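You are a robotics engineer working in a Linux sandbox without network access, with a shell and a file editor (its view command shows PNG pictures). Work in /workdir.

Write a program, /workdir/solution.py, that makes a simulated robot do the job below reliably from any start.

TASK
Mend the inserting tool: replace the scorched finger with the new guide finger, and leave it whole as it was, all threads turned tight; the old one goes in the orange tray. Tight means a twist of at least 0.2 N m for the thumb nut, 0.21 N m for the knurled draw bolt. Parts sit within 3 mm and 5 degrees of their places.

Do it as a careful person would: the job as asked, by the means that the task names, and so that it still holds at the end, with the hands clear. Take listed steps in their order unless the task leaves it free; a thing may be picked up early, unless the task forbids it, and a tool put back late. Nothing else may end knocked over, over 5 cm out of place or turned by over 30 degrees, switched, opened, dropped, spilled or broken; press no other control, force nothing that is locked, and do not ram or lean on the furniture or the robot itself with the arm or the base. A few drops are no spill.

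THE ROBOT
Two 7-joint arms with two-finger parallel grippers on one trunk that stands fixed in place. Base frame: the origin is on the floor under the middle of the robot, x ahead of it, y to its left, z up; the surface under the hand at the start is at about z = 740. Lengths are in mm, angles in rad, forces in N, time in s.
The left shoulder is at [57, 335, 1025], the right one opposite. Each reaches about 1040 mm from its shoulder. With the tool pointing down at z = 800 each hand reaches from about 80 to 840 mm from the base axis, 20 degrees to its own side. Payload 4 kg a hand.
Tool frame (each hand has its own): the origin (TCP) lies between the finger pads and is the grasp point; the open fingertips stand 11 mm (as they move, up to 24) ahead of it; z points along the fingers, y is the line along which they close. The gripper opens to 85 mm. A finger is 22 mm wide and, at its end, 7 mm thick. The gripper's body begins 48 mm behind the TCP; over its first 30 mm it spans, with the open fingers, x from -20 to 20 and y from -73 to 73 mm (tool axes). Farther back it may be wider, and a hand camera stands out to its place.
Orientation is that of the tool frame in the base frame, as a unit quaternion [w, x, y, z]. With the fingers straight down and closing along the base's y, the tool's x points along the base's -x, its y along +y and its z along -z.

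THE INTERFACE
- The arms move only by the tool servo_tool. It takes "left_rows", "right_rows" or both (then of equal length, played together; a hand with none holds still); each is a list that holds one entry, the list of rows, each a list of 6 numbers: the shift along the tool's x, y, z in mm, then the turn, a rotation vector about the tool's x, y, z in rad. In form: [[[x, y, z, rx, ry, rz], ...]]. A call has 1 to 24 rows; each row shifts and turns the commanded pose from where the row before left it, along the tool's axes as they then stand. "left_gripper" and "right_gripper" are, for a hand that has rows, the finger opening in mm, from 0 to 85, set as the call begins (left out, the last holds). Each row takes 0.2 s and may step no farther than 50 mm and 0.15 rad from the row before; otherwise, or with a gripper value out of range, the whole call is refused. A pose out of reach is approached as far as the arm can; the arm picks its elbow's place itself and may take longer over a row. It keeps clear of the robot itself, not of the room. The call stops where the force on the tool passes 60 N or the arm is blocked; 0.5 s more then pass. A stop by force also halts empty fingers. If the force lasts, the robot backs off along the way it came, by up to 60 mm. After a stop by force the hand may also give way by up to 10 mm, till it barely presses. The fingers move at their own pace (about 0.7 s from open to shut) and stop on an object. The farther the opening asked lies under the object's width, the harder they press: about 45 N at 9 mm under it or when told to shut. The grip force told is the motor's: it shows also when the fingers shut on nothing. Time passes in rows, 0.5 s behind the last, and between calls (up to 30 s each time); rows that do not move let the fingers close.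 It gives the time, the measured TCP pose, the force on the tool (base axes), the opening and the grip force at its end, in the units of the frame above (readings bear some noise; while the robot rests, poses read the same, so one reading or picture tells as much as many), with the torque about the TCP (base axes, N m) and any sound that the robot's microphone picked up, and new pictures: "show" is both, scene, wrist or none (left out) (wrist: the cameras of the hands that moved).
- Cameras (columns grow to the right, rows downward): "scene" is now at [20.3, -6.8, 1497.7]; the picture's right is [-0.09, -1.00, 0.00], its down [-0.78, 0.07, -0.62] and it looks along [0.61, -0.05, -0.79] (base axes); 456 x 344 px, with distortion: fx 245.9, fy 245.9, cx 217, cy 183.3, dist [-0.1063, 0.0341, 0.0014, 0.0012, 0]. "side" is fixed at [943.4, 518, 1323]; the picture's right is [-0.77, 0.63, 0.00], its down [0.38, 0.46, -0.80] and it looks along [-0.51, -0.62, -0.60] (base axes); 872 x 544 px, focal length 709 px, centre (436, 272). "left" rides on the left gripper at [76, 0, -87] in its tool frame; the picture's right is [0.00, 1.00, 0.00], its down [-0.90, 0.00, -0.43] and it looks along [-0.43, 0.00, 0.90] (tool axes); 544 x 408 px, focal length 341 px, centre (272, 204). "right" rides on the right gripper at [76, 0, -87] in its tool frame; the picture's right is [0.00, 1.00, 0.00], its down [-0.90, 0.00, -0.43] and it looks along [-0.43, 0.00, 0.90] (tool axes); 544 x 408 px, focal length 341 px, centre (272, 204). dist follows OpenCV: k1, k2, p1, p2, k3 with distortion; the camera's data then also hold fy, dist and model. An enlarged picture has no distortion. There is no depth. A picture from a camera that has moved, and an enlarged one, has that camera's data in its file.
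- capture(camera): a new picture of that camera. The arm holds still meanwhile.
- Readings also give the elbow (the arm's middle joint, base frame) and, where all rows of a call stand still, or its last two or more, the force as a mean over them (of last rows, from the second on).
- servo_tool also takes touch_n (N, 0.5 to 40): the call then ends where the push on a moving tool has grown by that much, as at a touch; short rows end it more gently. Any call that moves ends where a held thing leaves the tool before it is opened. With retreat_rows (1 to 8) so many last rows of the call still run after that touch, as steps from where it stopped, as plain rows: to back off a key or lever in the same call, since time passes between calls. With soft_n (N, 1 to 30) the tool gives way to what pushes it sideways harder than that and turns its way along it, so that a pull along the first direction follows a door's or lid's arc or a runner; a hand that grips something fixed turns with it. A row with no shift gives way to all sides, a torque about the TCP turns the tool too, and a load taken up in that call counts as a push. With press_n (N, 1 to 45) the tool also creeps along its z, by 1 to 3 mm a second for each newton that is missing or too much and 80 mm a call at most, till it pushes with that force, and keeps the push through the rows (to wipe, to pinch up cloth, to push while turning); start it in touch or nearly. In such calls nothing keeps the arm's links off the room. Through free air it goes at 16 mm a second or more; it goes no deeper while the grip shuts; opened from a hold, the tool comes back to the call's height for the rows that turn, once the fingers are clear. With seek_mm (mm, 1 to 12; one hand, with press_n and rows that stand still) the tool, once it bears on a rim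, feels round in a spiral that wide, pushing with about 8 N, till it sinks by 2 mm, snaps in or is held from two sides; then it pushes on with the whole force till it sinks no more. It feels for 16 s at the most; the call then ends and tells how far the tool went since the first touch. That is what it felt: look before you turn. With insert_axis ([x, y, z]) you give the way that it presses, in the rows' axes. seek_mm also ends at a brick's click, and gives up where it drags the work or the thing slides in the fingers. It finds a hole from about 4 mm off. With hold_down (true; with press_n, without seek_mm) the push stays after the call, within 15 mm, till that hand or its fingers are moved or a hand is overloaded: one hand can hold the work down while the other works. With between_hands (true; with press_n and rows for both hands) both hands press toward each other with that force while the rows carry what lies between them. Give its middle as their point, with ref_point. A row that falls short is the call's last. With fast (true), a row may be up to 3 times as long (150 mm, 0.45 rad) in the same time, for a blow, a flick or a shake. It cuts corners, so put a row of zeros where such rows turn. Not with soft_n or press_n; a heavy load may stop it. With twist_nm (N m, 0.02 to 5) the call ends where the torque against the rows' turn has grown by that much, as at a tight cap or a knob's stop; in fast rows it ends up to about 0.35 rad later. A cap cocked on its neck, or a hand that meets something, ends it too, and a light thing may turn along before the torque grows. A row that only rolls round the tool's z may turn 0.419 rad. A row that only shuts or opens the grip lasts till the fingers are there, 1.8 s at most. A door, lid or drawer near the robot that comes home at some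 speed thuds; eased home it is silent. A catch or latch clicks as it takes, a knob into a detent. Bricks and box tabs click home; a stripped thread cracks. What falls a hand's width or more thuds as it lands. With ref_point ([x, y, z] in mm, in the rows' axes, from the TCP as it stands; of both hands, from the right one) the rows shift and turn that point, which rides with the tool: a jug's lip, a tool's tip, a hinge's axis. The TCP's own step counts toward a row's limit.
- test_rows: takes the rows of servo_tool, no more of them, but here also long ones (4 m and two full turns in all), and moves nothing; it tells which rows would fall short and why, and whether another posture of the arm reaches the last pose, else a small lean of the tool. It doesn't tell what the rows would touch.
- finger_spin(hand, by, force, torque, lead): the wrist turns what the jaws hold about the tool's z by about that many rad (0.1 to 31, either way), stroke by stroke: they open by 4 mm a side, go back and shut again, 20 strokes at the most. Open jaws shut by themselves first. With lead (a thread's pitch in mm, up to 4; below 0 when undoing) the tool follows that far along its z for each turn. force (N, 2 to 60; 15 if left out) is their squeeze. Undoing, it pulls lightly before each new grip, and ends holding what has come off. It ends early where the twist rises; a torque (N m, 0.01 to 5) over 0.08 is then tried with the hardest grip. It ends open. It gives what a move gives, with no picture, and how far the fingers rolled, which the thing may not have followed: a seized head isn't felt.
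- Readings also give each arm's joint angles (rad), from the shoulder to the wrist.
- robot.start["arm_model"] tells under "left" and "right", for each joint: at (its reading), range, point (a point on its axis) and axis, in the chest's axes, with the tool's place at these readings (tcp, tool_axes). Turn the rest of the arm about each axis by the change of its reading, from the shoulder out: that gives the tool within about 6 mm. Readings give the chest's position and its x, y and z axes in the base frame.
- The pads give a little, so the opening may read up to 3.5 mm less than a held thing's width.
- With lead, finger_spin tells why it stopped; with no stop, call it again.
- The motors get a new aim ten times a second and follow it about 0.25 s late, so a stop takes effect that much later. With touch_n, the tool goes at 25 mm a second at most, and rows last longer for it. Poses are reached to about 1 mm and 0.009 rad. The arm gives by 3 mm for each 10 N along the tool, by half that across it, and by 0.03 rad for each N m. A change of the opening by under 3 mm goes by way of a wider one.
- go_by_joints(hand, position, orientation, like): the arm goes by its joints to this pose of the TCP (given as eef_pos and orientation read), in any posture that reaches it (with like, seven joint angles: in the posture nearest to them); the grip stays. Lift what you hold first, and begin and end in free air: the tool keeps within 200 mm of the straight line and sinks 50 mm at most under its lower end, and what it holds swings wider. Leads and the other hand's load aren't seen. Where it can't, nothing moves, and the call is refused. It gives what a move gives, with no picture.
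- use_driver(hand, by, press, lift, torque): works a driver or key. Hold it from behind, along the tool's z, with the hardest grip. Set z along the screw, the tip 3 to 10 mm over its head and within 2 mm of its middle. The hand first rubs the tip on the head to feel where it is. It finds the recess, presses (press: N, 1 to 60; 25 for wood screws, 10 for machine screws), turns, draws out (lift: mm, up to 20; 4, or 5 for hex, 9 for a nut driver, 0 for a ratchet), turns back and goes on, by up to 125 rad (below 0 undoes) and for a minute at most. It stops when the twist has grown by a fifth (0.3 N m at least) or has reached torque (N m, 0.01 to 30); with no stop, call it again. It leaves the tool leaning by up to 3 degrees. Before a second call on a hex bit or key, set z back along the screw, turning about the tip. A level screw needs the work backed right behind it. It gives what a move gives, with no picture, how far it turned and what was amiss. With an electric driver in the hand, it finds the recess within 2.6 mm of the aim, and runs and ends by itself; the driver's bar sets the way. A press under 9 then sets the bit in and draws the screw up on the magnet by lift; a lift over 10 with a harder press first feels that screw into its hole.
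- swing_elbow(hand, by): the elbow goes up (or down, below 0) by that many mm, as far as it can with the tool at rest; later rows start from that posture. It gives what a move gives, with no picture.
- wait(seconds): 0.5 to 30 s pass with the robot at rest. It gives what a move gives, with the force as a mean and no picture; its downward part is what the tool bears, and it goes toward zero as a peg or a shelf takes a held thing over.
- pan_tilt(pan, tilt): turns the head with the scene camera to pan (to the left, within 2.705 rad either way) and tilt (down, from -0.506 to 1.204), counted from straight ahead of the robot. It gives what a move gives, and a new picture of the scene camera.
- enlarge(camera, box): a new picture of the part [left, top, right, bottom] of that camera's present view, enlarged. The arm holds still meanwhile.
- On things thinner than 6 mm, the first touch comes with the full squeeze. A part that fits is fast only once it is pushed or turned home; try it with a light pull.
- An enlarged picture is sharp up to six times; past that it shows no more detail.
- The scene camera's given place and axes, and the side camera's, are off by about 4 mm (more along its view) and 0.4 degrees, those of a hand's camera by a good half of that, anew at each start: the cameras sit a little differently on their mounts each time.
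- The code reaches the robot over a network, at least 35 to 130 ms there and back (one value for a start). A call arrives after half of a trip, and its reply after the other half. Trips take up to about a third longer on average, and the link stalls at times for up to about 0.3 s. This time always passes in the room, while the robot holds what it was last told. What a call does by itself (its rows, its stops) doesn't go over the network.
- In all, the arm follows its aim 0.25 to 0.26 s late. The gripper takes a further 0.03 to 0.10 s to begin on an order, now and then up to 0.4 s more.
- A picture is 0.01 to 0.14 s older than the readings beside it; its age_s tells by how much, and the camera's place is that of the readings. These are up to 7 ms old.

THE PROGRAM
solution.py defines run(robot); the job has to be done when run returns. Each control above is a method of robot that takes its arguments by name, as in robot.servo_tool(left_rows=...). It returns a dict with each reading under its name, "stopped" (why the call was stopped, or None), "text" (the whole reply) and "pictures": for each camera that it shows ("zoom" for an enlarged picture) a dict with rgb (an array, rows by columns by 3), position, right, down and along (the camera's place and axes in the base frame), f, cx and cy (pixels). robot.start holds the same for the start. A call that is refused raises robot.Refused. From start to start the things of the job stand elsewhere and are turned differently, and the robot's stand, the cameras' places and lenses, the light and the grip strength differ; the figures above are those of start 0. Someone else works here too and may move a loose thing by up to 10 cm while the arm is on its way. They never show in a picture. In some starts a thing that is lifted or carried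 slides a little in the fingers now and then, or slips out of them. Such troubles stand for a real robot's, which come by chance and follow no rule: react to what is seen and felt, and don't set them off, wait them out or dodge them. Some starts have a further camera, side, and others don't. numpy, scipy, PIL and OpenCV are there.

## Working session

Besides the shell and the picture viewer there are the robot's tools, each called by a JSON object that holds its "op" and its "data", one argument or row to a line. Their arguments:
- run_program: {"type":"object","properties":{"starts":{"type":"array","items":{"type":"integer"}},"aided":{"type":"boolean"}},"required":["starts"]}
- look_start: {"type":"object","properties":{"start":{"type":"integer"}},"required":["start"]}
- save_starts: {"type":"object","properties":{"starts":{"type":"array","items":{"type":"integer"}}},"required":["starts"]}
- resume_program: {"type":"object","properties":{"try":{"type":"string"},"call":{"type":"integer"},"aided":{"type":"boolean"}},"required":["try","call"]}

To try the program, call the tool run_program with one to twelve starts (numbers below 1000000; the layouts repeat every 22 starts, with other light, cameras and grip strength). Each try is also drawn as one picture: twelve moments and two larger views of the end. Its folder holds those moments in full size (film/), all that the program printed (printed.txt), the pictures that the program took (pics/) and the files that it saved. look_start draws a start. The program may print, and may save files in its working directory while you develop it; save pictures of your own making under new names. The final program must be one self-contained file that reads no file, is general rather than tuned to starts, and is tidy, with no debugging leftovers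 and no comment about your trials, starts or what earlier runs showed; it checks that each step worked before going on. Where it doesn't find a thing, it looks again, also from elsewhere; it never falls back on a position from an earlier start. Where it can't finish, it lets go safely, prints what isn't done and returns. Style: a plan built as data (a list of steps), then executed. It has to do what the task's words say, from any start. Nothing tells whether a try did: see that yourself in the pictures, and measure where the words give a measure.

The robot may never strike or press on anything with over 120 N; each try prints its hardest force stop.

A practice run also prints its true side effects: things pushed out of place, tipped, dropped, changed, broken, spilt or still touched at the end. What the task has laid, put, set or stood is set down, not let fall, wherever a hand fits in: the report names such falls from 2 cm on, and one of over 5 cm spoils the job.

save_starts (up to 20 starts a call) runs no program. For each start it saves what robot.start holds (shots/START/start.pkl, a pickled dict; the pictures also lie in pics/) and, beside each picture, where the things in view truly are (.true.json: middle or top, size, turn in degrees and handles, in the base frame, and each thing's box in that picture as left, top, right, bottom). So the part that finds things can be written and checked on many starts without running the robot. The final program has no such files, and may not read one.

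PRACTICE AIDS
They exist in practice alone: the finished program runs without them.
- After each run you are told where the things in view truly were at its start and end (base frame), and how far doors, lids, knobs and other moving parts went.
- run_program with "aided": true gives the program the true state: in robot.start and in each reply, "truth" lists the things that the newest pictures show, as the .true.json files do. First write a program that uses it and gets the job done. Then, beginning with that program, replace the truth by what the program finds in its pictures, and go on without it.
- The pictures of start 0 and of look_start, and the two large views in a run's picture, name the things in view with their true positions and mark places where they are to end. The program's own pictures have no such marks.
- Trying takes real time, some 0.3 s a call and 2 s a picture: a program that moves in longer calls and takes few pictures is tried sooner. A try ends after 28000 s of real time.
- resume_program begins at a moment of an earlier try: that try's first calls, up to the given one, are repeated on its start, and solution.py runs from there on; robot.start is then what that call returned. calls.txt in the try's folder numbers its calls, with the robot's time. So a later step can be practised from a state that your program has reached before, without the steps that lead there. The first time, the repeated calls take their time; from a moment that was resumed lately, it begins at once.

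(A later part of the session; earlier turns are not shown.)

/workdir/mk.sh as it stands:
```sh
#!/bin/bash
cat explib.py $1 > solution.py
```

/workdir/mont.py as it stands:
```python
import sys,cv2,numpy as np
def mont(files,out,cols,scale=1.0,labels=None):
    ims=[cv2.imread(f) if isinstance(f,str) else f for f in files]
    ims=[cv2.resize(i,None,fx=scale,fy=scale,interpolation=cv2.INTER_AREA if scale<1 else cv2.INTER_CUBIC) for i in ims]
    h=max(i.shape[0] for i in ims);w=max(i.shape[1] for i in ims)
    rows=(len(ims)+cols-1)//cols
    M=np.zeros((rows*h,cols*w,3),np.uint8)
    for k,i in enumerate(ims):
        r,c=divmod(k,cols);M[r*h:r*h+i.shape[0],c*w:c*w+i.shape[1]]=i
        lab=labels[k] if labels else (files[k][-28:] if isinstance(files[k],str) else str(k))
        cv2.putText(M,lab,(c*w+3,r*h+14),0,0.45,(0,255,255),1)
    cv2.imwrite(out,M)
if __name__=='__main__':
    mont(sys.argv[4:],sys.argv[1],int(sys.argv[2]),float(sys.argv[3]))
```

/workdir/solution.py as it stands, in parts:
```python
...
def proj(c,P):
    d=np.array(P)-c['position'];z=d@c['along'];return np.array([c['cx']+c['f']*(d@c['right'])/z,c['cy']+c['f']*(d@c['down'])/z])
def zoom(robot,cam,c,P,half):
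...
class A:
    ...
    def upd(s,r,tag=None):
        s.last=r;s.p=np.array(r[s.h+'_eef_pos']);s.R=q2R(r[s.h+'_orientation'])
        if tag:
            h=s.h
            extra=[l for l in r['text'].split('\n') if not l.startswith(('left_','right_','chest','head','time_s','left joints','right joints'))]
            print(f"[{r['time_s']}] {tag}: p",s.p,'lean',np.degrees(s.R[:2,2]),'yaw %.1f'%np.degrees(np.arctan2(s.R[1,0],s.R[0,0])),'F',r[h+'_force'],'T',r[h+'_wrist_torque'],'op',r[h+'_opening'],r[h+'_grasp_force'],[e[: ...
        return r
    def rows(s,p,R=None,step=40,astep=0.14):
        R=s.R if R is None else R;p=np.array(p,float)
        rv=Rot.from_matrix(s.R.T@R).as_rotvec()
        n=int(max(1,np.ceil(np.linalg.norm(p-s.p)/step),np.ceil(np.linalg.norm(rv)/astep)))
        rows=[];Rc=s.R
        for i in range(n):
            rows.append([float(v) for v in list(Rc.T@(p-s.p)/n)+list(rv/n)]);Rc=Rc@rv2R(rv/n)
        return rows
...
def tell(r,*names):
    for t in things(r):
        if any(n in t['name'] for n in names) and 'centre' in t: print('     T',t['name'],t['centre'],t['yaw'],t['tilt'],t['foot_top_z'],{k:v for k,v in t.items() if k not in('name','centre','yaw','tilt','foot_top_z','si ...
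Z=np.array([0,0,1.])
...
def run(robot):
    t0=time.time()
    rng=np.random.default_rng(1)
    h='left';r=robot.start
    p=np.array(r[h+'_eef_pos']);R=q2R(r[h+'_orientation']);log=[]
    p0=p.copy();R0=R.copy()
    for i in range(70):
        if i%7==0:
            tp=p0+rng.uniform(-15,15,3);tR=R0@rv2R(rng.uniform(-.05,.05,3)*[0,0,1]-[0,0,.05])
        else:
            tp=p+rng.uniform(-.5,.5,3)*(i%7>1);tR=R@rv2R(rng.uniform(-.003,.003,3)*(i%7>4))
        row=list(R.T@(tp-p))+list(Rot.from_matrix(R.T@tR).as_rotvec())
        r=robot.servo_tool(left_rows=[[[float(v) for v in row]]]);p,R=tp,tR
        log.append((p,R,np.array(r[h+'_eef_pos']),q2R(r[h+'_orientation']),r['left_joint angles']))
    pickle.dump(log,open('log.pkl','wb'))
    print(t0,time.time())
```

```bash
cd /workdir; tail runs/01[0-5]*/printed.txt; python3 - <<'E'
import pickle,numpy as np,glob
from scipy.spatial.transform import Rotation as Rot
np.set_printoptions(precision=2,suppress=True,linewidth=200)
f=sorted(glob.glob('runs/01*/log.pkl'))
print(f)
for p,R,m,M,j in pickle.load(open(f[0],'rb'))[:42]:
    print(p,m,m-p,Rot.from_matrix(M@R.T).as_rotvec()*1000,j)
E
```

```text
==> runs/010_start0/printed.txt <==
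1797968665.5582142 1797968705.8228388

==> runs/010_start1/printed.txt <==
1797968664.5808253 1797968703.9340959

==> runs/010_start15/printed.txt <==
1797968665.338958 1797968702.9645004

==> runs/010_start6/printed.txt <==
1797968696.3824644 1797968730.8416421

==> runs/010_start7/printed.txt <==
1797968696.4479194 1797968732.2536337

==> runs/010_start8/printed.txt <==
1797968665.0162733 1797968705.0193515
['runs/010_start0/log.pkl', 'runs/010_start1/log.pkl', 'runs/010_start15/log.pkl', 'runs/010_start6/log.pkl', 'runs/010_start7/log.pkl', 'runs/010_start8/log.pkl']
[ 484.65  260.31 1020.52] [ 484.5  259.6 1019.7] [-0.15 -0.71 -0.82] [ 0.    0.   -5.68] [-0.583, 0.621, -1.274, 1.536, 0.597, 1.428, 2.363]
[ 484.65  260.31 1020.52] [ 484.7  259.7 1020. ] [ 0.05 -0.61 -0.52] [ 0.    0.   -5.68] [-0.583, 0.621, -1.274, 1.536, 0.597, 1.428, 2.363]
[ 484.48  260.6  1020.33] [ 484.7  259.7 1020. ] [ 0.22 -0.9  -0.33] [ 0.    0.   -5.68] [-0.583, 0.621, -1.274, 1.536, 0.597, 1.428, 2.363]
[ 484.19  260.36 1020.58] [ 484.7  259.7 1020. ] [ 0.51 -0.66 -0.58] [ 0.    0.   -5.68] [-0.583, 0.621, -1.274, 1.536, 0.597, 1.428, 2.363]
[ 484.65  260.59 1020.62] [ 484.6  260.7 1019.9] [-0.05  0.11 -0.72] [ 0.    0.   -5.68] [-0.586, 0.621, -1.274, 1.536, 0.597, 1.429, 2.365]
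[ 484.67  260.21 1020.74] [ 484.6  259.6 1020.1] [-0.07 -0.61 -0.64] [ 1.7  -0.58 -3.18] [-0.583, 0.621, -1.274, 1.536, 0.597, 1.428, 2.363]
[ 484.21  260.23 1020.7 ] [ 484.6  259.7 1020.2] [ 0.39 -0.53 -0.5 ] [-0.88 -1.57 -1.06] [-0.583, 0.621, -1.274, 1.536, 0.597, 1.428, 2.363]
[ 487.09  239.6  1041.4 ] [ 487.5  239.1 1041.3] [ 0.41 -0.5  -0.1 ] [2.   0.03 3.3 ] [-0.518, 0.613, -1.274, 1.463, 0.586, 1.492, 2.365]
[ 487.09  239.6  1041.4 ] [ 487.3  239.1 1040.9] [ 0.21 -0.5  -0.5 ] [0.  0.  3.3] [-0.52, 0.614, -1.274, 1.464, 0.585, 1.491, 2.365]
[ 486.78  239.18 1041.75] [ 487.3  239.1 1041. ] [ 0.52 -0.08 -0.75] [0.  0.  3.3] [-0.52, 0.614, -1.274, 1.464, 0.585, 1.491, 2.365]
[ 486.55  238.69 1041.9 ] [ 486.1  238.3 1041.8] [-0.45 -0.39 -0.1 ] [0.  0.  3.3] [-0.52, 0.611, -1.276, 1.466, 0.583, 1.492, 2.363]
[ 486.27  238.83 1042.2 ] [ 486.1  238.3 1041.8] [-0.17 -0.53 -0.4 ] [0.  0.  3.3] [-0.52, 0.611, -1.276, 1.464, 0.583, 1.492, 2.365]
[ 486.66  238.75 1042.29] [ 487.1  239.2 1042. ] [ 0.44  0.45 -0.29] [-2.83 -1.11 -4.18] [-0.52, 0.614, -1.278, 1.463, 0.586, 1.494, 2.374]
[ 486.99  239.14 1042.45] [ 487.   239.2 1042. ] [ 0.01  0.06 -0.45] [-4.32 -2.75 -5.91] [-0.52, 0.614, -1.278, 1.463, 0.586, 1.494, 2.374]
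[ 494.24  233.68 1040.96] [ 494.2  233.3 1041. ] [-0.04 -0.38  0.04] [-0.07  2.   -2.28] [-0.483, 0.621, -1.248, 1.438, 0.586, 1.497, 2.327]
[ 494.24  233.68 1040.96] [ 494.   233.4 1041.3] [-0.24 -0.28  0.34] [ 0.    0.   -4.28] [-0.485, 0.621, -1.25, 1.438, 0.586, 1.496, 2.328]
[ 493.84  233.81 1040.85] [ 493.9  234.3 1041.1] [0.06 0.49 0.25] [ 0.    0.   -4.28] [-0.487, 0.621, -1.25, 1.438, 0.586, 1.496, 2.33]
[ 494.21  233.95 1041.16] [ 493.9  234.5 1041.1] [-0.31  0.55 -0.06] [ 0.    0.   -4.28] [-0.489, 0.621, -1.25, 1.44, 0.586, 1.496, 2.33]
[ 494.71  233.69 1040.91] [ 494.9  233.3 1041.3] [ 0.19 -0.39  0.39] [ 0.    0.   -2.28] [-0.483, 0.623, -1.248, 1.435, 0.588, 1.497, 2.328]
[ 494.91  233.32 1040.79] [ 494.8  233.3 1041.3] [-0.11 -0.02  0.51] [-0.41 -1.02 -4.55] [-0.483, 0.623, -1.248, 1.435, 0.588, 1.497, 2.328]
[ 494.99  233.66 1041.01] [ 494.9  233.3 1040.2] [-0.09 -0.36 -0.81] [-1.23 -0.77 -3.34] [-0.483, 0.623, -1.248, 1.438, 0.588, 1.496, 2.327]
[ 472.59  237.9  1024.71] [ 472.   237.8 1026.1] [-0.59 -0.1   1.39] [ 2.    0.04 -4.34] [-0.548, 0.595, -1.281, 1.55, 0.574, 1.428, 2.332]
[ 472.59  237.9  1024.71] [ 472.3  237.7 1026. ] [-0.29 -0.2   1.29] [-0.04  2.   -4.34] [-0.546, 0.597, -1.281, 1.546, 0.574, 1.431, 2.332]
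[ 472.78  237.9  1024.29] [ 472.3  237.9 1024.8] [-0.48  0.    0.51] [-0.04  2.   -2.34] [-0.546, 0.597, -1.279, 1.55, 0.576, 1.428, 2.33]
[ 472.79  238.18 1024.09] [ 473.2  237.8 1024.7] [ 0.41 -0.38  0.61] [-0.04  2.   -4.34] [-0.543, 0.599, -1.278, 1.546, 0.576, 1.429, 2.33]
[ 473.25  238.08 1023.88] [ 473.1  237.8 1024.7] [-0.15 -0.28  0.82] [-0.04  2.   -2.34] [-0.543, 0.599, -1.278, 1.546, 0.576, 1.429, 2.33]
[ 472.94  237.98 1023.61] [ 473.1  237.6 1023.8] [ 0.16 -0.38  0.19] [1.98 2.75 0.51] [-0.543, 0.6, -1.278, 1.548, 0.578, 1.426, 2.33]
[ 473.07  238.17 1023.63] [ 473.1  237.6 1023.8] [ 0.03 -0.57  0.17] [0.81 3.33 3.16] [-0.543, 0.6, -1.278, 1.548, 0.578, 1.426, 2.33]
[ 475.34  261.45 1038.95] [ 474.9  261.6 1039. ] [-0.44  0.15  0.05] [ 0.    0.   -1.92] [-0.609, 0.583, -1.293, 1.522, 0.562, 1.461, 2.377]
[ 475.34  261.45 1038.95] [ 475.1  262.  1038.8] [-0.24  0.55 -0.15] [ 1.93  2.06 -1.92] [-0.609, 0.583, -1.293, 1.52, 0.562, 1.463, 2.377]
[ 475.58  261.39 1038.66] [ 475.1  262.  1038.7] [-0.48  0.61  0.04] [ 1.93  2.06 -1.92] [-0.609, 0.583, -1.293, 1.522, 0.562, 1.463, 2.377]
[ 476.08  261.15 1039.01] [ 476.1  261.9 1038.7] [ 0.02  0.75 -0.31] [ 1.93  2.06 -1.92] [-0.606, 0.585, -1.292, 1.518, 0.564, 1.464, 2.377]
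[ 475.95  261.41 1038.53] [ 476.1  261.9 1038.6] [0.15 0.49 0.07] [ 1.93  2.06 -1.92] [-0.606, 0.585, -1.292, 1.518, 0.564, 1.464, 2.377]
[ 475.57  261.13 1038.6 ] [ 476.1  260.9 1038.9] [ 0.53 -0.23  0.3 ] [ 1.37  0.27 -1.29] [-0.602, 0.585, -1.29, 1.518, 0.564, 1.464, 2.375]
[ 475.93  261.37 1038.7 ] [ 476.1  262.  1038.8] [0.17 0.63 0.1 ] [ 0.2  -1.5  -2.78] [-0.606, 0.585, -1.292, 1.518, 0.564, 1.464, 2.377]
[ 471.56  260.69 1032.4 ] [ 471.3  260.9 1032.6] [-0.26  0.21  0.2 ] [1.96 2.04 1.15] [-0.614, 0.585, -1.299, 1.546, 0.567, 1.445, 2.386]
[ 471.56  260.69 1032.4 ] [ 471.4  261.  1032.6] [-0.16  0.31  0.2 ] [1.96 2.04 1.15] [-0.614, 0.585, -1.299, 1.546, 0.567, 1.447, 2.386]
[ 471.21  260.7  1032.04] [ 471.7  261.  1031.8] [ 0.49  0.3  -0.24] [3.96 2.08 1.15] [-0.614, 0.586, -1.297, 1.548, 0.567, 1.443, 2.384]
[ 470.76  260.37 1031.74] [ 470.3  261.1 1031.4] [-0.46  0.73 -0.34] [1.96 2.04 1.15] [-0.616, 0.585, -1.3, 1.552, 0.565, 1.442, 2.384]
[ 471.21  260.67 1031.91] [ 471.   261.1 1031.8] [-0.21  0.43 -0.11] [1.92 4.04 1.15] [-0.614, 0.586, -1.299, 1.548, 0.567, 1.443, 2.384]
[ 470.83  260.53 1031.5 ] [ 470.9  261.2 1032. ] [0.07 0.67 0.5 ] [ 2.49  3.5  -0.26] [-0.616, 0.585, -1.299, 1.55, 0.567, 1.443, 2.384]
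[ 470.62  260.13 1031.74] [ 471.   260.2 1031.9] [0.38 0.07 0.16] [ 3.42  2.9  -3.06] [-0.613, 0.585, -1.299, 1.548, 0.567, 1.443, 2.382]
```

```bash
cd /workdir; mkdir -p src; cat > src/a_geom.py <<'E'
import numpy as np
from scipy.spatial.transform import Rotation

UP = np.array([0.0, 0.0, 1.0])
STILL = [0.0] * 6


class Trouble(Exception):
    """A step did not do what it was meant to."""


def unit(v):
    return np.asarray(v, float) / np.linalg.norm(v)


def turn(v):
    return Rotation.from_rotvec(v).as_matrix()


def turn_of(R):
    return Rotation.from_matrix(R).as_rotvec()


def heading(a):
    return np.array([np.cos(a), np.sin(a), 0.0])


def bearing(v):
    return float(np.arctan2(v[1], v[0]))


def wrap(a, period=2 * np.pi):
    return (a + period / 2) % period - period / 2


def flat(v):
    return np.array([v[0], v[1], 0.0])


def at(p, z):
    return np.array([p[0], p[1], z], float)


def swing(a, b):
    """The smallest rotation that takes direction a to direction b, as a rotation vector."""
    n = np.cross(a, b)
    s = np.linalg.norm(n)
    return n * (np.arctan2(s, a @ b) / s) if s > 1e-9 else np.zeros(3)


def hand_axes(yaw, tilt=0.0):
    """Fingers down with the camera side towards yaw; a positive tilt leans the wrist that way."""
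    x = heading(yaw)
    return np.c_[x, np.cross(-UP, x), -UP] @ turn([0.0, -tilt, 0.0])


def pad_reach(opening):
    """How far the fingertips stand ahead of the TCP."""
    return np.sqrt(57.15 ** 2 - (opening / 2 - 5.5) ** 2) - 32.6

E
cat > src/b_arm.py <<'E'

class Arm:
    """One arm: keeps track of its commanded pose and moves it to poses in the base frame."""

    def __init__(self, robot, side):
        self.robot, self.side = robot, side
        start = robot.start
        model = start["arm_model"][side]
        joints, axes = np.array(model["point"]), np.array(model["axis"])
        self.shoulder = np.array(start["chest position"]) + at(joints[0], joints[1][2])
        self.upper = np.linalg.norm(joints[3] - joints[1])
        self.fore = np.linalg.norm(joints[5] - joints[3])
        self.wrist = np.linalg.norm(np.array(model["tcp"]) - joints[5])
        self.roll_sign = np.sign(axes[6] @ np.array(model["tool_axes"][2]))
        self.outward = 1.0 if side == "left" else -1.0
        self.read(start)
        self.resync()

    def read(self, reply):
        get = lambda name: reply[f"{self.side}_{name}"]
        w, x, y, z = get("orientation")
        self.reply = reply
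        self.p, self.R = np.array(get("eef_pos")), Rotation.from_quat([x, y, z, w]).as_matrix()
        self.force = np.array(reply.get(f"{self.side}_mean force", get("force")))
        self.torque = np.array(get("wrist_torque"))
        self.opening, self.squeeze = get("opening"), get("grasp_force")
        self.joints, self.elbow = np.array(get("joint angles")), np.array(get("elbow"))
        return reply

    def resync(self):
        """Take the commanded pose from the measured one, less what the arm gives under load."""
        push = self.R.T @ self.force if np.linalg.norm(self.force) > 2 else np.zeros(3)
        self.aim_p, self.aim_R = self.p - self.R @ (push * [0.15, 0.15, 0.3]), self.R
        self.fixes = 1

    def posture(self, p, R, swivel=0.35):
        """Spare reach (mm), wrist bend and wrist roll (rad) at a pose, with the elbow up."""
        reach = p - self.wrist * R[:, 2] - self.shoulder
        d = np.linalg.norm(reach)
        u = reach / d
        spare = self.upper + self.fore - d
        along = min((d * d + self.upper ** 2 - self.fore ** 2) / (2 * d), self.upper)
        up = turn(-u * swivel * self.outward) @ unit(UP - u * u[2])
        fore = unit(reach - along * u - np.sqrt(self.upper ** 2 - along ** 2) * up)
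        x, y, z = R.T @ fore
        return spare, np.arccos(np.clip(z, -1, 1)), np.arctan2(-y, x)

    def strain(self, p, R):
        """How awkward a pose is: about 1 where it nears a limit of the arm, far more beyond."""
        spare, bend, roll = self.posture(p, R)
        near = lambda margin, scale: np.exp(np.clip(-margin / scale, -30, 30))
        return (near(spare - 8, 8) + near(330 - spare, 30) + near(1.9 - bend, 0.1)
                + near(bend - 0.4, 0.12) + near(2.6 - abs(roll), 0.25))

    def path(self, p, R, speed):
        """Poses from the commanded one to (p, R), rolling the way that keeps the wrist in range."""
        p0, R0 = self.aim_p, self.aim_R
        lean = swing(R0[:, 2], R[:, 2])
        roll = turn_of((turn(lean) @ R0).T @ R)[2]
        pose = lambda t, roll: (p0 + t * (p - p0), turn(t * lean) @ R0 @ turn([0, 0, t * roll]))

        def winding(roll):
            rolls = np.unwrap([self.posture(*pose(t, roll))[2] for t in np.linspace(0, 1, 13)])
            now = self.roll_sign * self.joints[6]
            return abs(rolls[-1] + 2 * np.pi * round((now - rolls[0]) / (2 * np.pi)))

        if abs(roll) > 0.3:
            roll = min((roll, roll - np.sign(roll) * 2 * np.pi), key=winding)
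        n = max(np.linalg.norm(p - p0) / (0.2 * speed), np.hypot(np.linalg.norm(lean), roll) / 0.14, 1)
        n = int(np.ceil(n))
        return [pose(i / n, roll) for i in range(1, n + 1)]

    def rows_to(self, poses):
        rows, (p0, R0) = [], (self.aim_p, self.aim_R)
        for p, R in poses:
            rows.append([float(v) for v in (*(R0.T @ (p - p0)), *turn_of(R0.T @ R))])
            p0, R0 = p, R
        return rows

    def servo(self, poses, grip=None, **options):
        """Play poses; returns True if the call was stopped or fell short before their end."""
        if grip is not None:
            options[f"{self.side}_gripper"] = float(np.clip(grip, 0, 85))
        for i in range(0, len(poses), 24):
            part = poses[i:i + 24]
            self.read(self.robot.servo_tool(**{f"{self.side}_rows": [self.rows_to(part)]}, **options))
            self.aim_p, self.aim_R = part[-1]
            cut = bool(self.reply["stopped"]) or "out of reach" in self.reply["text"]
            if cut or "press_n" in options or "soft_n" in options:
                self.resync()
            elif np.linalg.norm(self.force) < 2.5:
                self.fixes = min(self.fixes + 1, 5)
                self.aim_p = self.aim_p + (self.p - self.aim_p) / self.fixes
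                self.aim_R = turn(turn_of(self.R @ self.aim_R.T) / self.fixes) @ self.aim_R
            if cut:
                return True
        return False

    def move(self, p, R=None, speed=200, grip=None, rest=0, **options):
        R = self.aim_R if R is None else R
        p = np.asarray(p, float)
        return self.servo(self.path(p, R, speed) + [(p, R)] * rest, grip, **options)

    def go(self, p, R=None, **options):
        """A move through free air that has to arrive."""
        if self.move(p, R, **options) or np.linalg.norm(self.p - p) > 6:
            raise Trouble(f"the {self.side} hand did not get to {np.round(p)}: {self.reply['stopped']}")

    def settle(self, p, R=None, **options):
        """As go, then trims what is left of the error across the table."""
        R = self.aim_R if R is None else R
        self.go(p, R, rest=1, **options)
        for _ in range(2):
            error = flat(self.p - p)
            if np.abs(error).max() < 0.65:
                break
            self.aim_p = p + 0.7 * error
            self.go(p, R, rest=1)

    def grip(self, opening, **options):
        self.servo([(self.aim_p, self.aim_R)], opening, **options)

    def spin(self, **options):
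        self.read(self.robot.finger_spin(hand=self.side, **options))
        self.resync()
        return self.reply["stopped"] or ""

E
cat > src/dev.py <<'E'

import time, pickle, json
np.set_printoptions(precision=1,suppress=True,linewidth=200)
MODEL=pickle.loads(MODELBYTES)
class Logged:
    def __init__(s,robot):
        s._r=robot;s.start=dict(robot.start);s.Refused=robot.Refused;s.n=0;s.truth=s.start.get('truth')
        s.start.setdefault('arm_model',MODEL)
    def __getattr__(s,name):
        f=getattr(s._r,name)
        def g(**k):
            r=f(**k);s.n+=1
            if r.get('truth'): s.truth=r['truth']
            if name in('enlarge','capture','test_rows'): 
                print(f'  #{s.n} {name}',k.get('camera'),k.get('box'));return r
            h=k.get('hand') or ('left' if 'left_rows' in k else 'right')
            w,x,y,z=r[h+'_orientation'];R=Rotation.from_quat([x,y,z,w]).as_matrix()
            extra=[l[:130] for l in r['text'].split('\n') if not l.startswith(('left_','right_','chest','head','time_s','left joints','right joints'))]
            o={a:(len(b[0]) if a.endswith('rows') else (round(b,2) if isinstance(b,float) else b)) for a,b in k.items() if a!='hand'}
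            o=' '.join(f"{a.replace('left_','').replace('right_','')}={b}" for a,b in o.items())
            print(f"  #{s.n} [{r['time_s']}] {name[:5]} {h[0]} {o}: p",np.array(r[h+'_eef_pos']),'lean',np.degrees(R[:2,2]),'yaw %.1f'%np.degrees(np.arctan2(R[1,0],R[0,0])),'F',np.array(r.get(h+'_mean force',r[h+'_force'])),'T',r[h+'_wrist_torque'],'op',r[h+'_opening'],r[h+'_grasp_force'],'j7',r[h+'_joint angles'][6],'el',np.round(r[h+'_elbow']).astype(int),*extra)
            return r
        return g
def proj(c,P):
    d=np.array(P)-c['position'];z=d@c['along'];return np.array([c['cx']+c['f']*(d@c['right'])/z,c['cy']+c['f']*(d@c['down'])/z])
def zoom(robot,cam,c,P,half):
    u=proj(c,P);H,W=c['rgb'].shape[:2];hh=half*H/W
    u=np.clip(u,[half,hh],[W-half,H-hh])
    return robot.enlarge(camera=cam,box=[int(u[0]-half),int(u[1]-hh),int(u[0]+half),int(u[1]+hh)])
def things(r):
    return [t for t in r.get('truth',[]) if 'centre' in t]
def tell(r,*names):
    for t in things(r):
        if any(n in t['name'] for n in names): print('     T',t['name'],t['centre'],t['yaw'],t['tilt'],t['foot_top_z'])
def find(r,name,near=None):
    c=[t for t in things(r) if name in t['name']]
    if near is not None:c.sort(key=lambda t:np.linalg.norm(np.array(t['centre'][:2])-near[:2]))
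    return c[0] if c else None
E
cat > mk.py <<'E'
import sys,pickle
parts=[]
for f in sys.argv[1:]:
    s=open(f).read()
    if 'MODELBYTES' in s: s=s.replace('MODELBYTES',repr(pickle.dumps(pickle.load(open('/workdir/shots/0/start.pkl','rb'))['arm_model'])))
    parts.append(s)
open('/workdir/solution.py','w').write(''.join(parts))
compile(''.join(parts),'solution.py','exec')
E
cat > e6.py <<'E'
def run(robot):
    robot=Logged(robot)
    L=Arm(robot,'left');side=robot.capture(camera='side')['pictures']['side']
    C=np.array([605,100,0.]);N=np.array([605,162,0.])
    sz=lambda P,h,*n:tell(zoom(robot,'side',side,P,h),*n)
    R=hand_axes(np.radians(-90))
    L.go(at(C,940),R,grip=72)
    L.go(at(C,890),R,show='wrist');L.settle(at(C,852))
    L.grip(48)
    sz(at(C,850),150,'bolt','cap')
    L.go(L.p+UP*35,speed=50,show='wrist')
    sz(at(C,850),100,'bolt','cap')
    P=np.array([450,40,0.])
    L.go(at(P,L.p[2]));L.go(at(P,775))
    L.move(at(P,750),touch_n=4,speed=25)
    L.grip(70)
    L.go(at(P,900),show='wrist')
    L.go(at(C,900),grip=26,show='wrist')
    robot.enlarge(camera='left',box=[182,100,362,235])
    sz(at(C,810),75,'bolt','cap','strip')
    L.settle(at(C,862))
    L.grip(8)
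    sz(at(C,830),100,'strip')
    L.go(L.p+UP*70,speed=50,show='wrist')
    sz(at(C,850),100,'strip')
    P=np.array([450,120,0.])
    L.go(at(P,L.p[2]));L.go(at(P,835))
    L.move(at(P,810),touch_n=4,speed=25)
    L.grip(40)
    L.go(at(P,900),show='wrist')
    sz(at(P,770),75,'strip','cap')
    sz(at(C,800),75,'strip','finger')
E
python3 mk.py src/a_geom.py src/b_arm.py src/dev.py e6.py; sed -n 24,30p runs/009_start0/calls.txt
```

```text
24 157.2 s servo_tool
25 157.3 s capture
26 158.4 s servo_tool
27 159.4 s servo_tool
28 160.4 s servo_tool
29 160.5 s enlarge
30 163.0 s servo_tool
```

{"op": "resume_program", "data": {
  "try": "runs/009_start0",
  "call": 28,
  "aided": true
}}

```text
start 0: the program crashed; ended at 189 s after 23 calls; force stops 0; side effects: none; picture: runs/011_start0/film.png
truly, at the start (base frame, mm): guide finger middle [605.0, 80.0, 797.0], turned -90.0 degrees; guide finger middle [622.0, 90.0, 797.0], turned -30.0 degrees; guide finger middle [622.0, 110.0, 797.0], turned 30.0 degrees; guide finger middle [605.0, 120.0, 797.0], turned 90.0 degrees; guide finger middle [665.0, -110.0, 783.0], turned -90.0 degrees; guide finger middle [588.0, 90.0, 797.0], turned -150.0 degrees; clamp ring middle [605.0, 100.0, 784.0], turned -90.0 degrees; bronze stripper middle [605.0, 100.0, 814.0], turned -90.0 degrees; guide cap middle [605.0, 100.0, 839.0], turned -90.0 degrees; thumb nut middle [605.0, 162.0, 798.0], turned -90.0 degrees; thumb nut middle [605.0, 38.0, 799.0], turned -90.0 degrees; knurled draw bolt middle [605.0, 100.0, 818.0], turned -90.0 degrees; scorched finger middle [588.0, 110.0, 797.0], turned 150.0 degrees; orange tray top [564.0, -111.0, 744.0], turned -5.0 degrees; orange tray middle [564.0,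 -111.0, 755.0], turned -5.0 degrees; inserting tool leaflet middle [814.0, 70.0, 873.0], turned -83.0 degrees
truly, at the end (base frame, mm): guide finger middle [605.0, 80.0, 797.0], turned -90.0 degrees; guide finger middle [622.0, 90.0, 797.0], turned -30.0 degrees; guide finger middle [622.0, 110.0, 797.0], turned 30.0 degrees; guide finger middle [605.0, 121.0, 797.0], turned 90.0 degrees; guide finger middle [665.0, -110.0, 783.0], turned -90.0 degrees; guide finger middle [587.0, 90.0, 797.0], turned -150.0 degrees; clamp ring middle [605.0, 100.0, 784.0], turned -90.0 degrees; bronze stripper middle [605.0, 100.0, 814.0], turned -91.0 degrees; guide cap middle [450.0, 40.0, 750.0], turned -90.0 degrees; thumb nut middle [605.0, 162.0, 798.0], turned -90.0 degrees; thumb nut middle [605.0, 38.0, 799.0], turned -90.0 degrees; knurled draw bolt middle [611.0, 159.0, 845.0], turned 51.0 degrees; scorched finger middle [587.0, 110.0, 797.0], turned 150.0 degrees; orange tray top [564.0, -111.0, 744.0], turned -5.0 degrees; inserting tool leaflet middle [814.0, 70.0, 873.0], turned -83.0 degrees; orange tray middle [564.0, -111.0, 755.0], turned -5.0 degrees
4 1316] stopped in row 4 (left hand): the force on the tool changed by as much as was asked; the commanded pose now lies on the row's line
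  #14 [180.4] servo l rows=1 gripper=70.0: p [450.2  39.7 762.9] lean [ 0.  -0.2] yaw -90.0 F [ 0.2 -0.2  0.2] T [0.0, 0.0, 0.0] op 70.6 0.2 j7 0.642 el [ 334  204 1316]
  #15 [181.9] servo l rows=4 show=wrist: p [449.9  40.2 900.6] lean [ 0.  -0.2] yaw -90.0 F [ 0.1  1.3 -0.6] T [0.02, 0.0, -0.01] op 70.6 0.1 j7 0.719 el [ 281  249 1373]
  #16 [183.7] servo l rows=5 show=wrist gripper=26.0: p [605.1  99.4 901. ] lean [-0.  -0.2] yaw -90.2 F [ 0.6 -0.8 -0.4] T [0.02, 0.0, -0.02] op 25.8 0.1 j7 1.0 el [ 360  268 1315]
  #17 enlarge left [182, 100, 362, 235]
  #18 enlarge side [357, 312, 507, 406]
     T bronze stripper [605.0, 100.0, 814.0] -91.0 0 [778.0, 849.0]
     T guide cap [450.0, 40.0, 750.0] -90.0 0 [740.0, 761.0]
     T knurled draw bolt [611.0, 160.0, 845.0] 51.0 9 [795.0, 896.0]
  #19 [185.0] servo l rows=2: p [604.3  99.8 863.7] lean [ 0.1 -0.1] yaw -90.2 F [-0.8  0.4 -0.2] T [-0.01, 0.01, 0.01] op 25.8 0.0 j7 0.988 el [ 369  263 1303]
  #20 [186.0] servo l rows=2: p [605.2  99.8 862.5] lean [ 0.1 -0.1] yaw -90.2 F [ 0.3 -0.7  0.2] T [0.03, 0.03, -0.02] op 25.8 0.1 j7 0.988 el [ 369  264 1303]
  #21 [187.0] servo l rows=1 gripper=8.0: p [605.2  99.8 862.6] lean [ 0.1 -0.1] yaw -90.2 F [-0.3  0.1  0.3] T [-0.02, -0.03, -0.02] op 16.2 33.6 j7 0.988 el [ 369  264 1303]
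  #22 enlarge side [332, 282, 532, 407]
     T bronze stripper [605.0, 100.0, 814.0] -91.0 0 [778.0, 849.0]
  #23 [189.1] servo l rows=8 show=wrist: p [606.3  99.8 909.8] lean [ 0.1 -0.1] yaw -90.2 F [ 0.9 -0.9 -0.2] T [0.01, -0.01, 0.01] op 7.7 0.1 j7 1.005 el [ 356  267 1316] stopped in row 7 (left hand): the held thing left the tool; the commanded pose is now the measured one
Traceback (most recent call last):
  File "solution.py", line 249, in run
    L.go(L.p+UP*70,speed=50,show='wrist')
    ~~~~^^^^^^^^^^^^^^^^^^^^^^^^^^^^^^^^^
  File "solution.py", line 167, in go
    raise Trouble(f"the {self.side} hand did not get to {np.round(p)}: {self.reply['stopped']}")
<run_path>.Trouble: the left hand did not get to [605. 100. 933.]: stopped in row 7 (left hand): the held thing left the tool; the commanded pose is now the measured one
```

```bash
cd /workdir; d=$(ls -d runs/* | tail -1); cat $d/printed.txt;  python3 mont.py v/a.png 3 0.7 $(ls $d/pics/*{zoom,left}.png | grep -v 000_ | sort )
```

```text
  #1 capture side None
  #2 [166.0] servo l rows=24 gripper=72.0: p [604.8 115.1 941.3] lean [0.2 0.7] yaw -27.3 F [ 0.8 -0.2  0. ] T [-0.01, 0.02, 0.03] op 72.3 0.0 j7 0.045 el [ 326  245 1334]
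  #3 [168.2] servo l rows=8 gripper=72.0: p [604.  100.1 940.4] lean [-0.2 -0.1] yaw -89.8 F [ 0.1  0.3 -0.4] T [-0.02, -0.02, 0.0] op 72.3 0.0 j7 1.012 el [ 351  265 1326]
  #4 [169.4] servo l rows=2 show=wrist: p [604.2 100.5 889.1] lean [-0.2 -0. ] yaw -89.7 F [-0.5  0.  -0.4] T [0.0, 0.0, -0.01] op 72.3 0.1 j7 0.993 el [ 360  266 1310]
  #5 [170.4] servo l rows=2: p [603.8  99.5 851.5] lean [-0.2 -0.1] yaw -89.7 F [ 0.7 -0.1  0.4] T [-0.02, -0.01, 0.0] op 72.3 0.0 j7 0.981 el [ 373  261 1298]
  #6 [171.5] servo l rows=2: p [605.6 100.4 851.7] lean [-0.2 -0.1] yaw -89.6 F [-0.2  0.   0.8] T [-0.01, 0.0, 0.02] op 72.3 0.0 j7 0.983 el [ 374  261 1296]
  #7 [173.2] servo l rows=1 gripper=48.0: p [605.1 100.3 852.1] lean [-0.3 -0.2] yaw -90.1 F [-0.3  0.1  0.1] T [-0.05, 0.0, 0.0] op 56.1 27.5 j7 0.991 el [ 374  261 1298]
  #8 enlarge side [282, 236, 582, 423]
     T guide cap [605.0, 100.0, 840.0] -90.0 1 [829.0, 850.0]
     T knurled draw bolt [611.0, 160.0, 845.0] 51.0 9 [795.0, 896.0]
  #9 [174.7] servo l rows=4 show=wrist: p [606.2 100.  887.8] lean [-0.2 -0.1] yaw -90.1 F [ 0.  -0.2 -0.6] T [-0.02, 0.01, 0.0] op 56.1 27.0 j7 1.004 el [ 362  264 1312]
  #10 enlarge side [332, 268, 532, 392]
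     T guide cap [606.0, 100.0, 875.0] -90.0 1 [864.0, 886.0]
     T knurled draw bolt [611.0, 160.0, 845.0] 51.0 9 [795.0, 896.0]
  #11 [176.5] servo l rows=5: p [449.9  39.9 888.2] lean [ 0.1 -0.1] yaw -89.9 F [ 0.2  0.2 -1.4] T [-0.04, 0.01, 0.03] op 56.1 27.0 j7 0.714 el [ 280  242 1370]
  #12 [177.9] servo l rows=3: p [449.5  38.4 774.6] lean [ 0.  -0.2] yaw -90.0 F [-0.4 -0.3 -0.3] T [0.03, 0.04, -0.04] op 56.1 27.1 j7 0.648 el [ 330  210 1320]
  #13 [179.3] servo l rows=5 touch_n=4: p [450.   39.7 762.7] lean [ 0.  -0.2] yaw -90.0 F [-0.1 -1.  -0.5] T [-0.03, -0.02, 0.02] op 56.1 26.6 j7 0.642 el [ 334  204 1316] stopped in row 4 (left hand): the force on the tool changed by as much as was asked; the commanded pose now lies on the row's line
  #14 [180.4] servo l rows=1 gripper=70.0: p [450.2  39.7 762.9] lean [ 0.  -0.2] yaw -90.0 F [ 0.2 -0.2  0.2] T [0.0, 0.0, 0.0] op 70.6 0.2 j7 0.642 el [ 334  204 1316]
  #15 [181.9] servo l rows=4 show=wrist: p [449.9  40.2 900.6] lean [ 0.  -0.2] yaw -90.0 F [ 0.1  1.3 -0.6] T [0.02, 0.0, -0.01] op 70.6 0.1 j7 0.719 el [ 281  249 1373]
  #16 [183.7] servo l rows=5 show=wrist gripper=26.0: p [605.1  99.4 901. ] lean [-0.  -0.2] yaw -90.2 F [ 0.6 -0.8 -0.4] T [0.02, 0.0, -0.02] op 25.8 0.1 j7 1.0 el [ 360  268 1315]
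  #17 enlarge left [182, 100, 362, 235]
  #18 enlarge side [357, 312, 507, 406]
     T bronze stripper [605.0, 100.0, 814.0] -91.0 0 [778.0, 849.0]
     T guide cap [450.0, 40.0, 750.0] -90.0 0 [740.0, 761.0]
     T knurled draw bolt [611.0, 160.0, 845.0] 51.0 9 [795.0, 896.0]
  #19 [185.0] servo l rows=2: p [604.3  99.8 863.7] lean [ 0.1 -0.1] yaw -90.2 F [-0.8  0.4 -0.2] T [-0.01, 0.01, 0.01] op 25.8 0.0 j7 0.988 el [ 369  263 1303]
  #20 [186.0] servo l rows=2: p [605.2  99.8 862.5] lean [ 0.1 -0.1] yaw -90.2 F [ 0.3 -0.7  0.2] T [0.03, 0.03, -0.02] op 25.8 0.1 j7 0.988 el [ 369  264 1303]
  #21 [187.0] servo l rows=1 gripper=8.0: p [605.2  99.8 862.6] lean [ 0.1 -0.1] yaw -90.2 F [-0.3  0.1  0.3] T [-0.02, -0.03, -0.02] op 16.2 33.6 j7 0.988 el [ 369  264 1303]
  #22 enlarge side [332, 282, 532, 407]
     T bronze stripper [605.0, 100.0, 814.0] -91.0 0 [778.0, 849.0]
  #23 [189.1] servo l rows=8 show=wrist: p [606.3  99.8 909.8] lean [ 0.1 -0.1] yaw -90.2 F [ 0.9 -0.9 -0.2] T [0.01, -0.01, 0.01] op 7.7 0.1 j7 1.005 el [ 356  267 1316] stopped in row 7 (left hand): the held thing left the tool; the commanded pose is now the measured one
Traceback (most recent call last):
  File "solution.py", line 249, in run
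    L.go(L.p+UP*70,speed=50,show='wrist')
    ~~~~^^^^^^^^^^^^^^^^^^^^^^^^^^^^^^^^^
  File "solution.py", line 167, in go
    raise Trouble(f"the {self.side} hand did not get to {np.round(p)}: {self.reply['stopped']}")
<run_path>.Trouble: the left hand did not get to [605. 100. 933.]: stopped in row 7 (left hand): the held thing left the tool; the commanded pose is now the measured one
```

View /workdir/v/a.png

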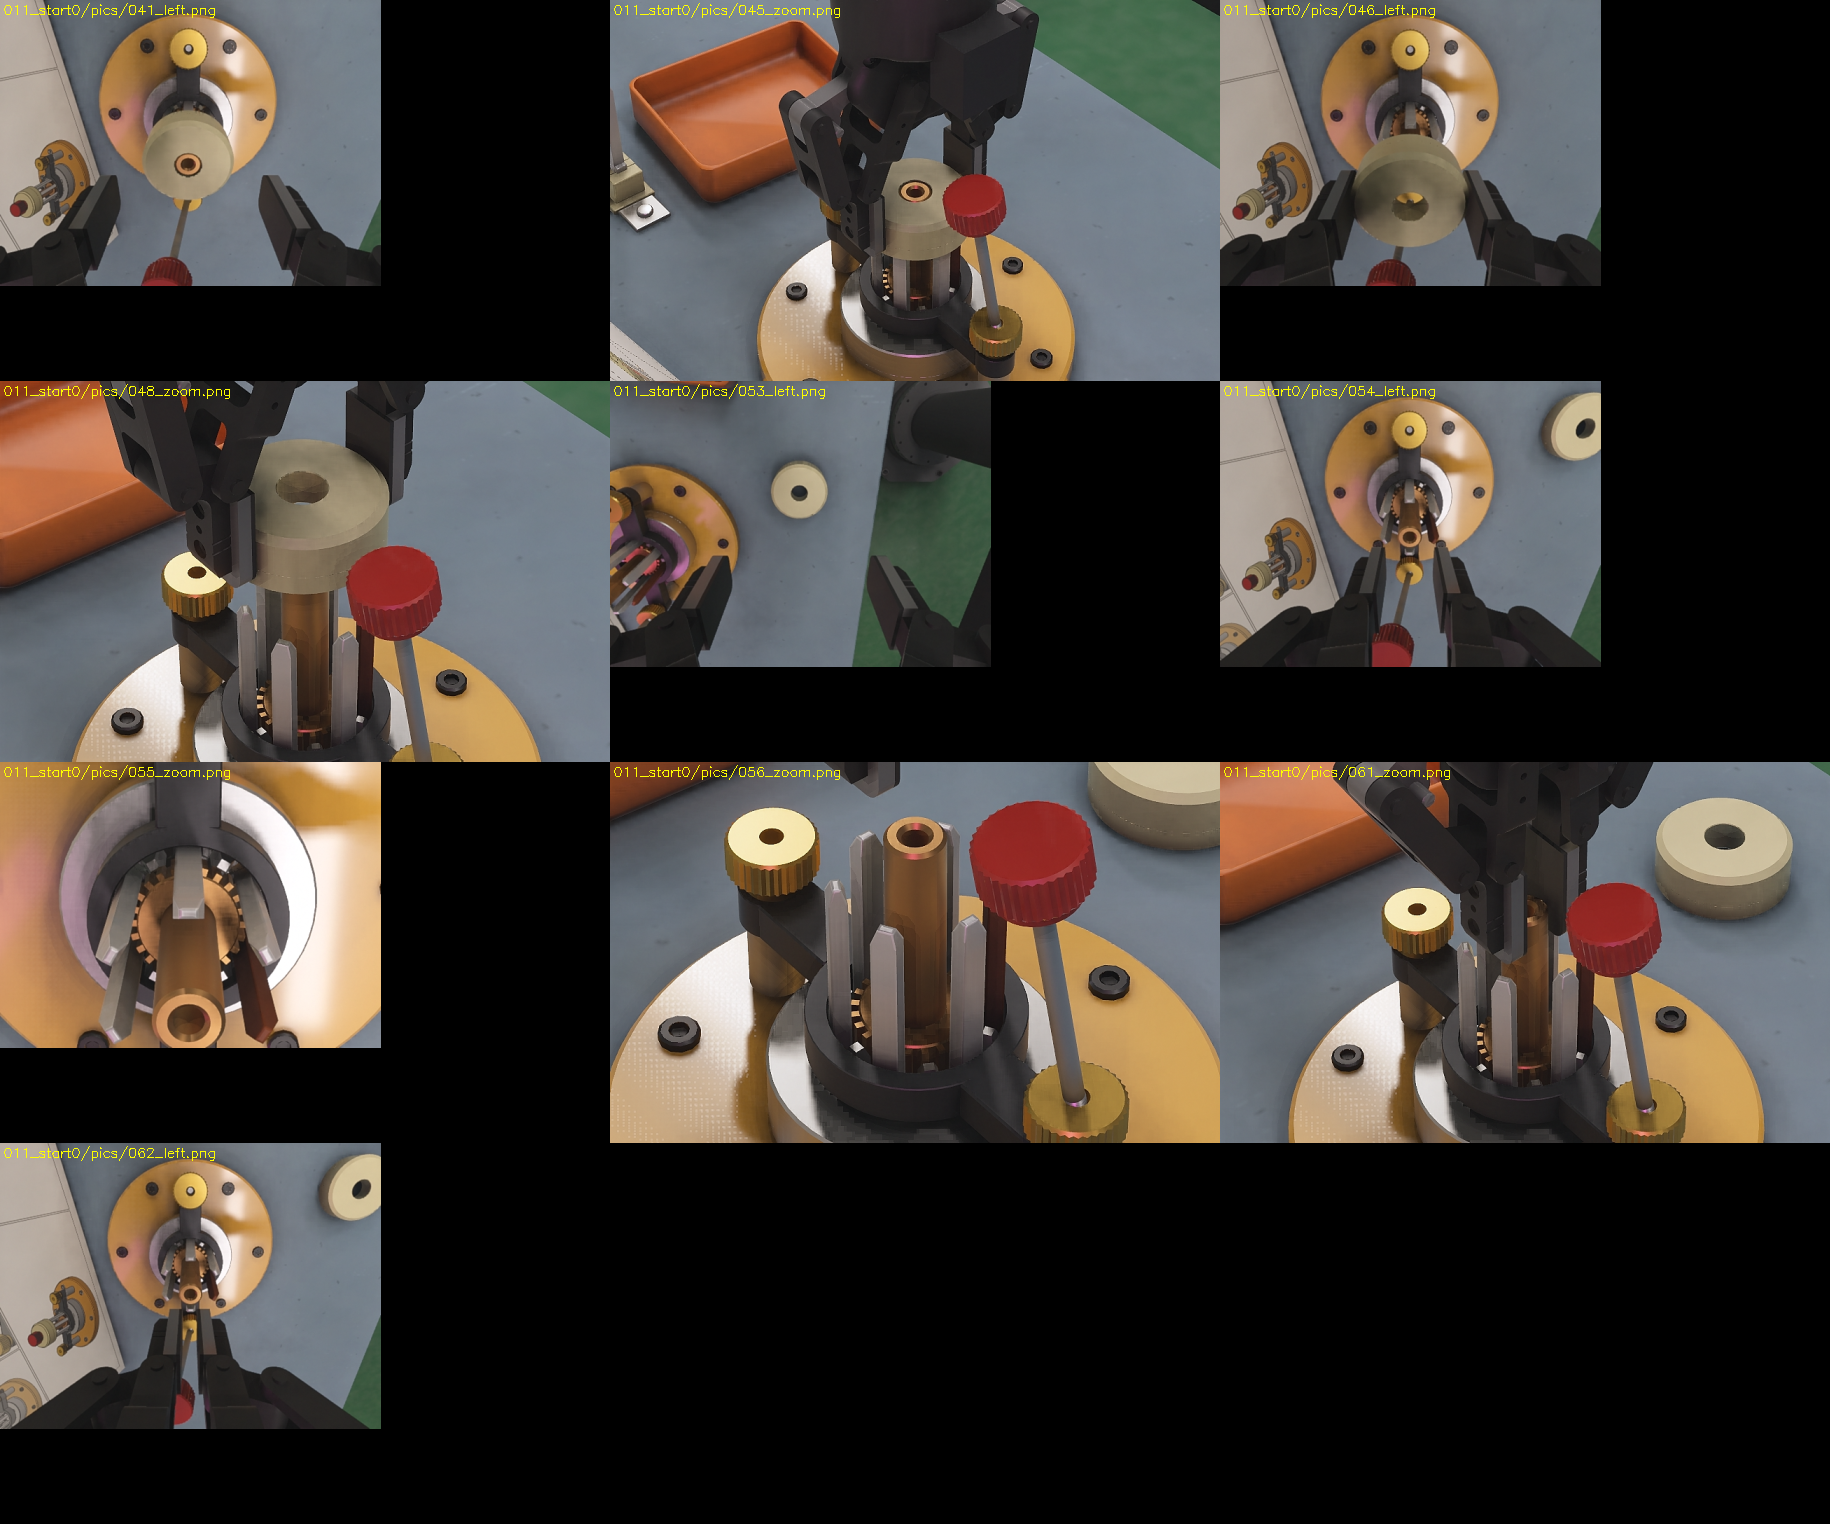

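```bash
cd /workdir; tail -4 runs/011_start0/calls.txt
cat > e7.py <<'E'
def run(robot):
    robot=Logged(robot)
    L=Arm(robot,'left');side=robot.capture(camera='side')['pictures']['side']
    C=np.array([605,100,0.]);N=np.array([605,162,0.])
    sz=lambda P,h,*n:tell(zoom(robot,'side',side,P,h),*n)
    for i in range(14):
        L.move(at(C,L.aim_p[2]+5),speed=50,rest=2,show='wrist')
        tell(L.reply,'strip')
        if L.squeeze<5:break
    sz(at(C,850),100,'strip')
E
python3 mk.py src/a_geom.py src/b_arm.py src/dev.py e7.py
cat > last.sh <<'E'
#!/bin/bash
# montage of the newest run's own pictures
cd /workdir; d=$(ls -d runs/* | tail -1); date; cat $d/printed.txt | cut -c1-${3:-260};  python3 mont.py v/a.png ${1:-3} ${2:-0.7} $(ls $d/pics/*.png | grep -v /000_ | sort | tail -${4:-15})
E
chmod +x last.sh
```

```text
48 186.0 s servo_tool
49 187.0 s servo_tool
50 187.1 s enlarge
51 189.1 s servo_tool
```

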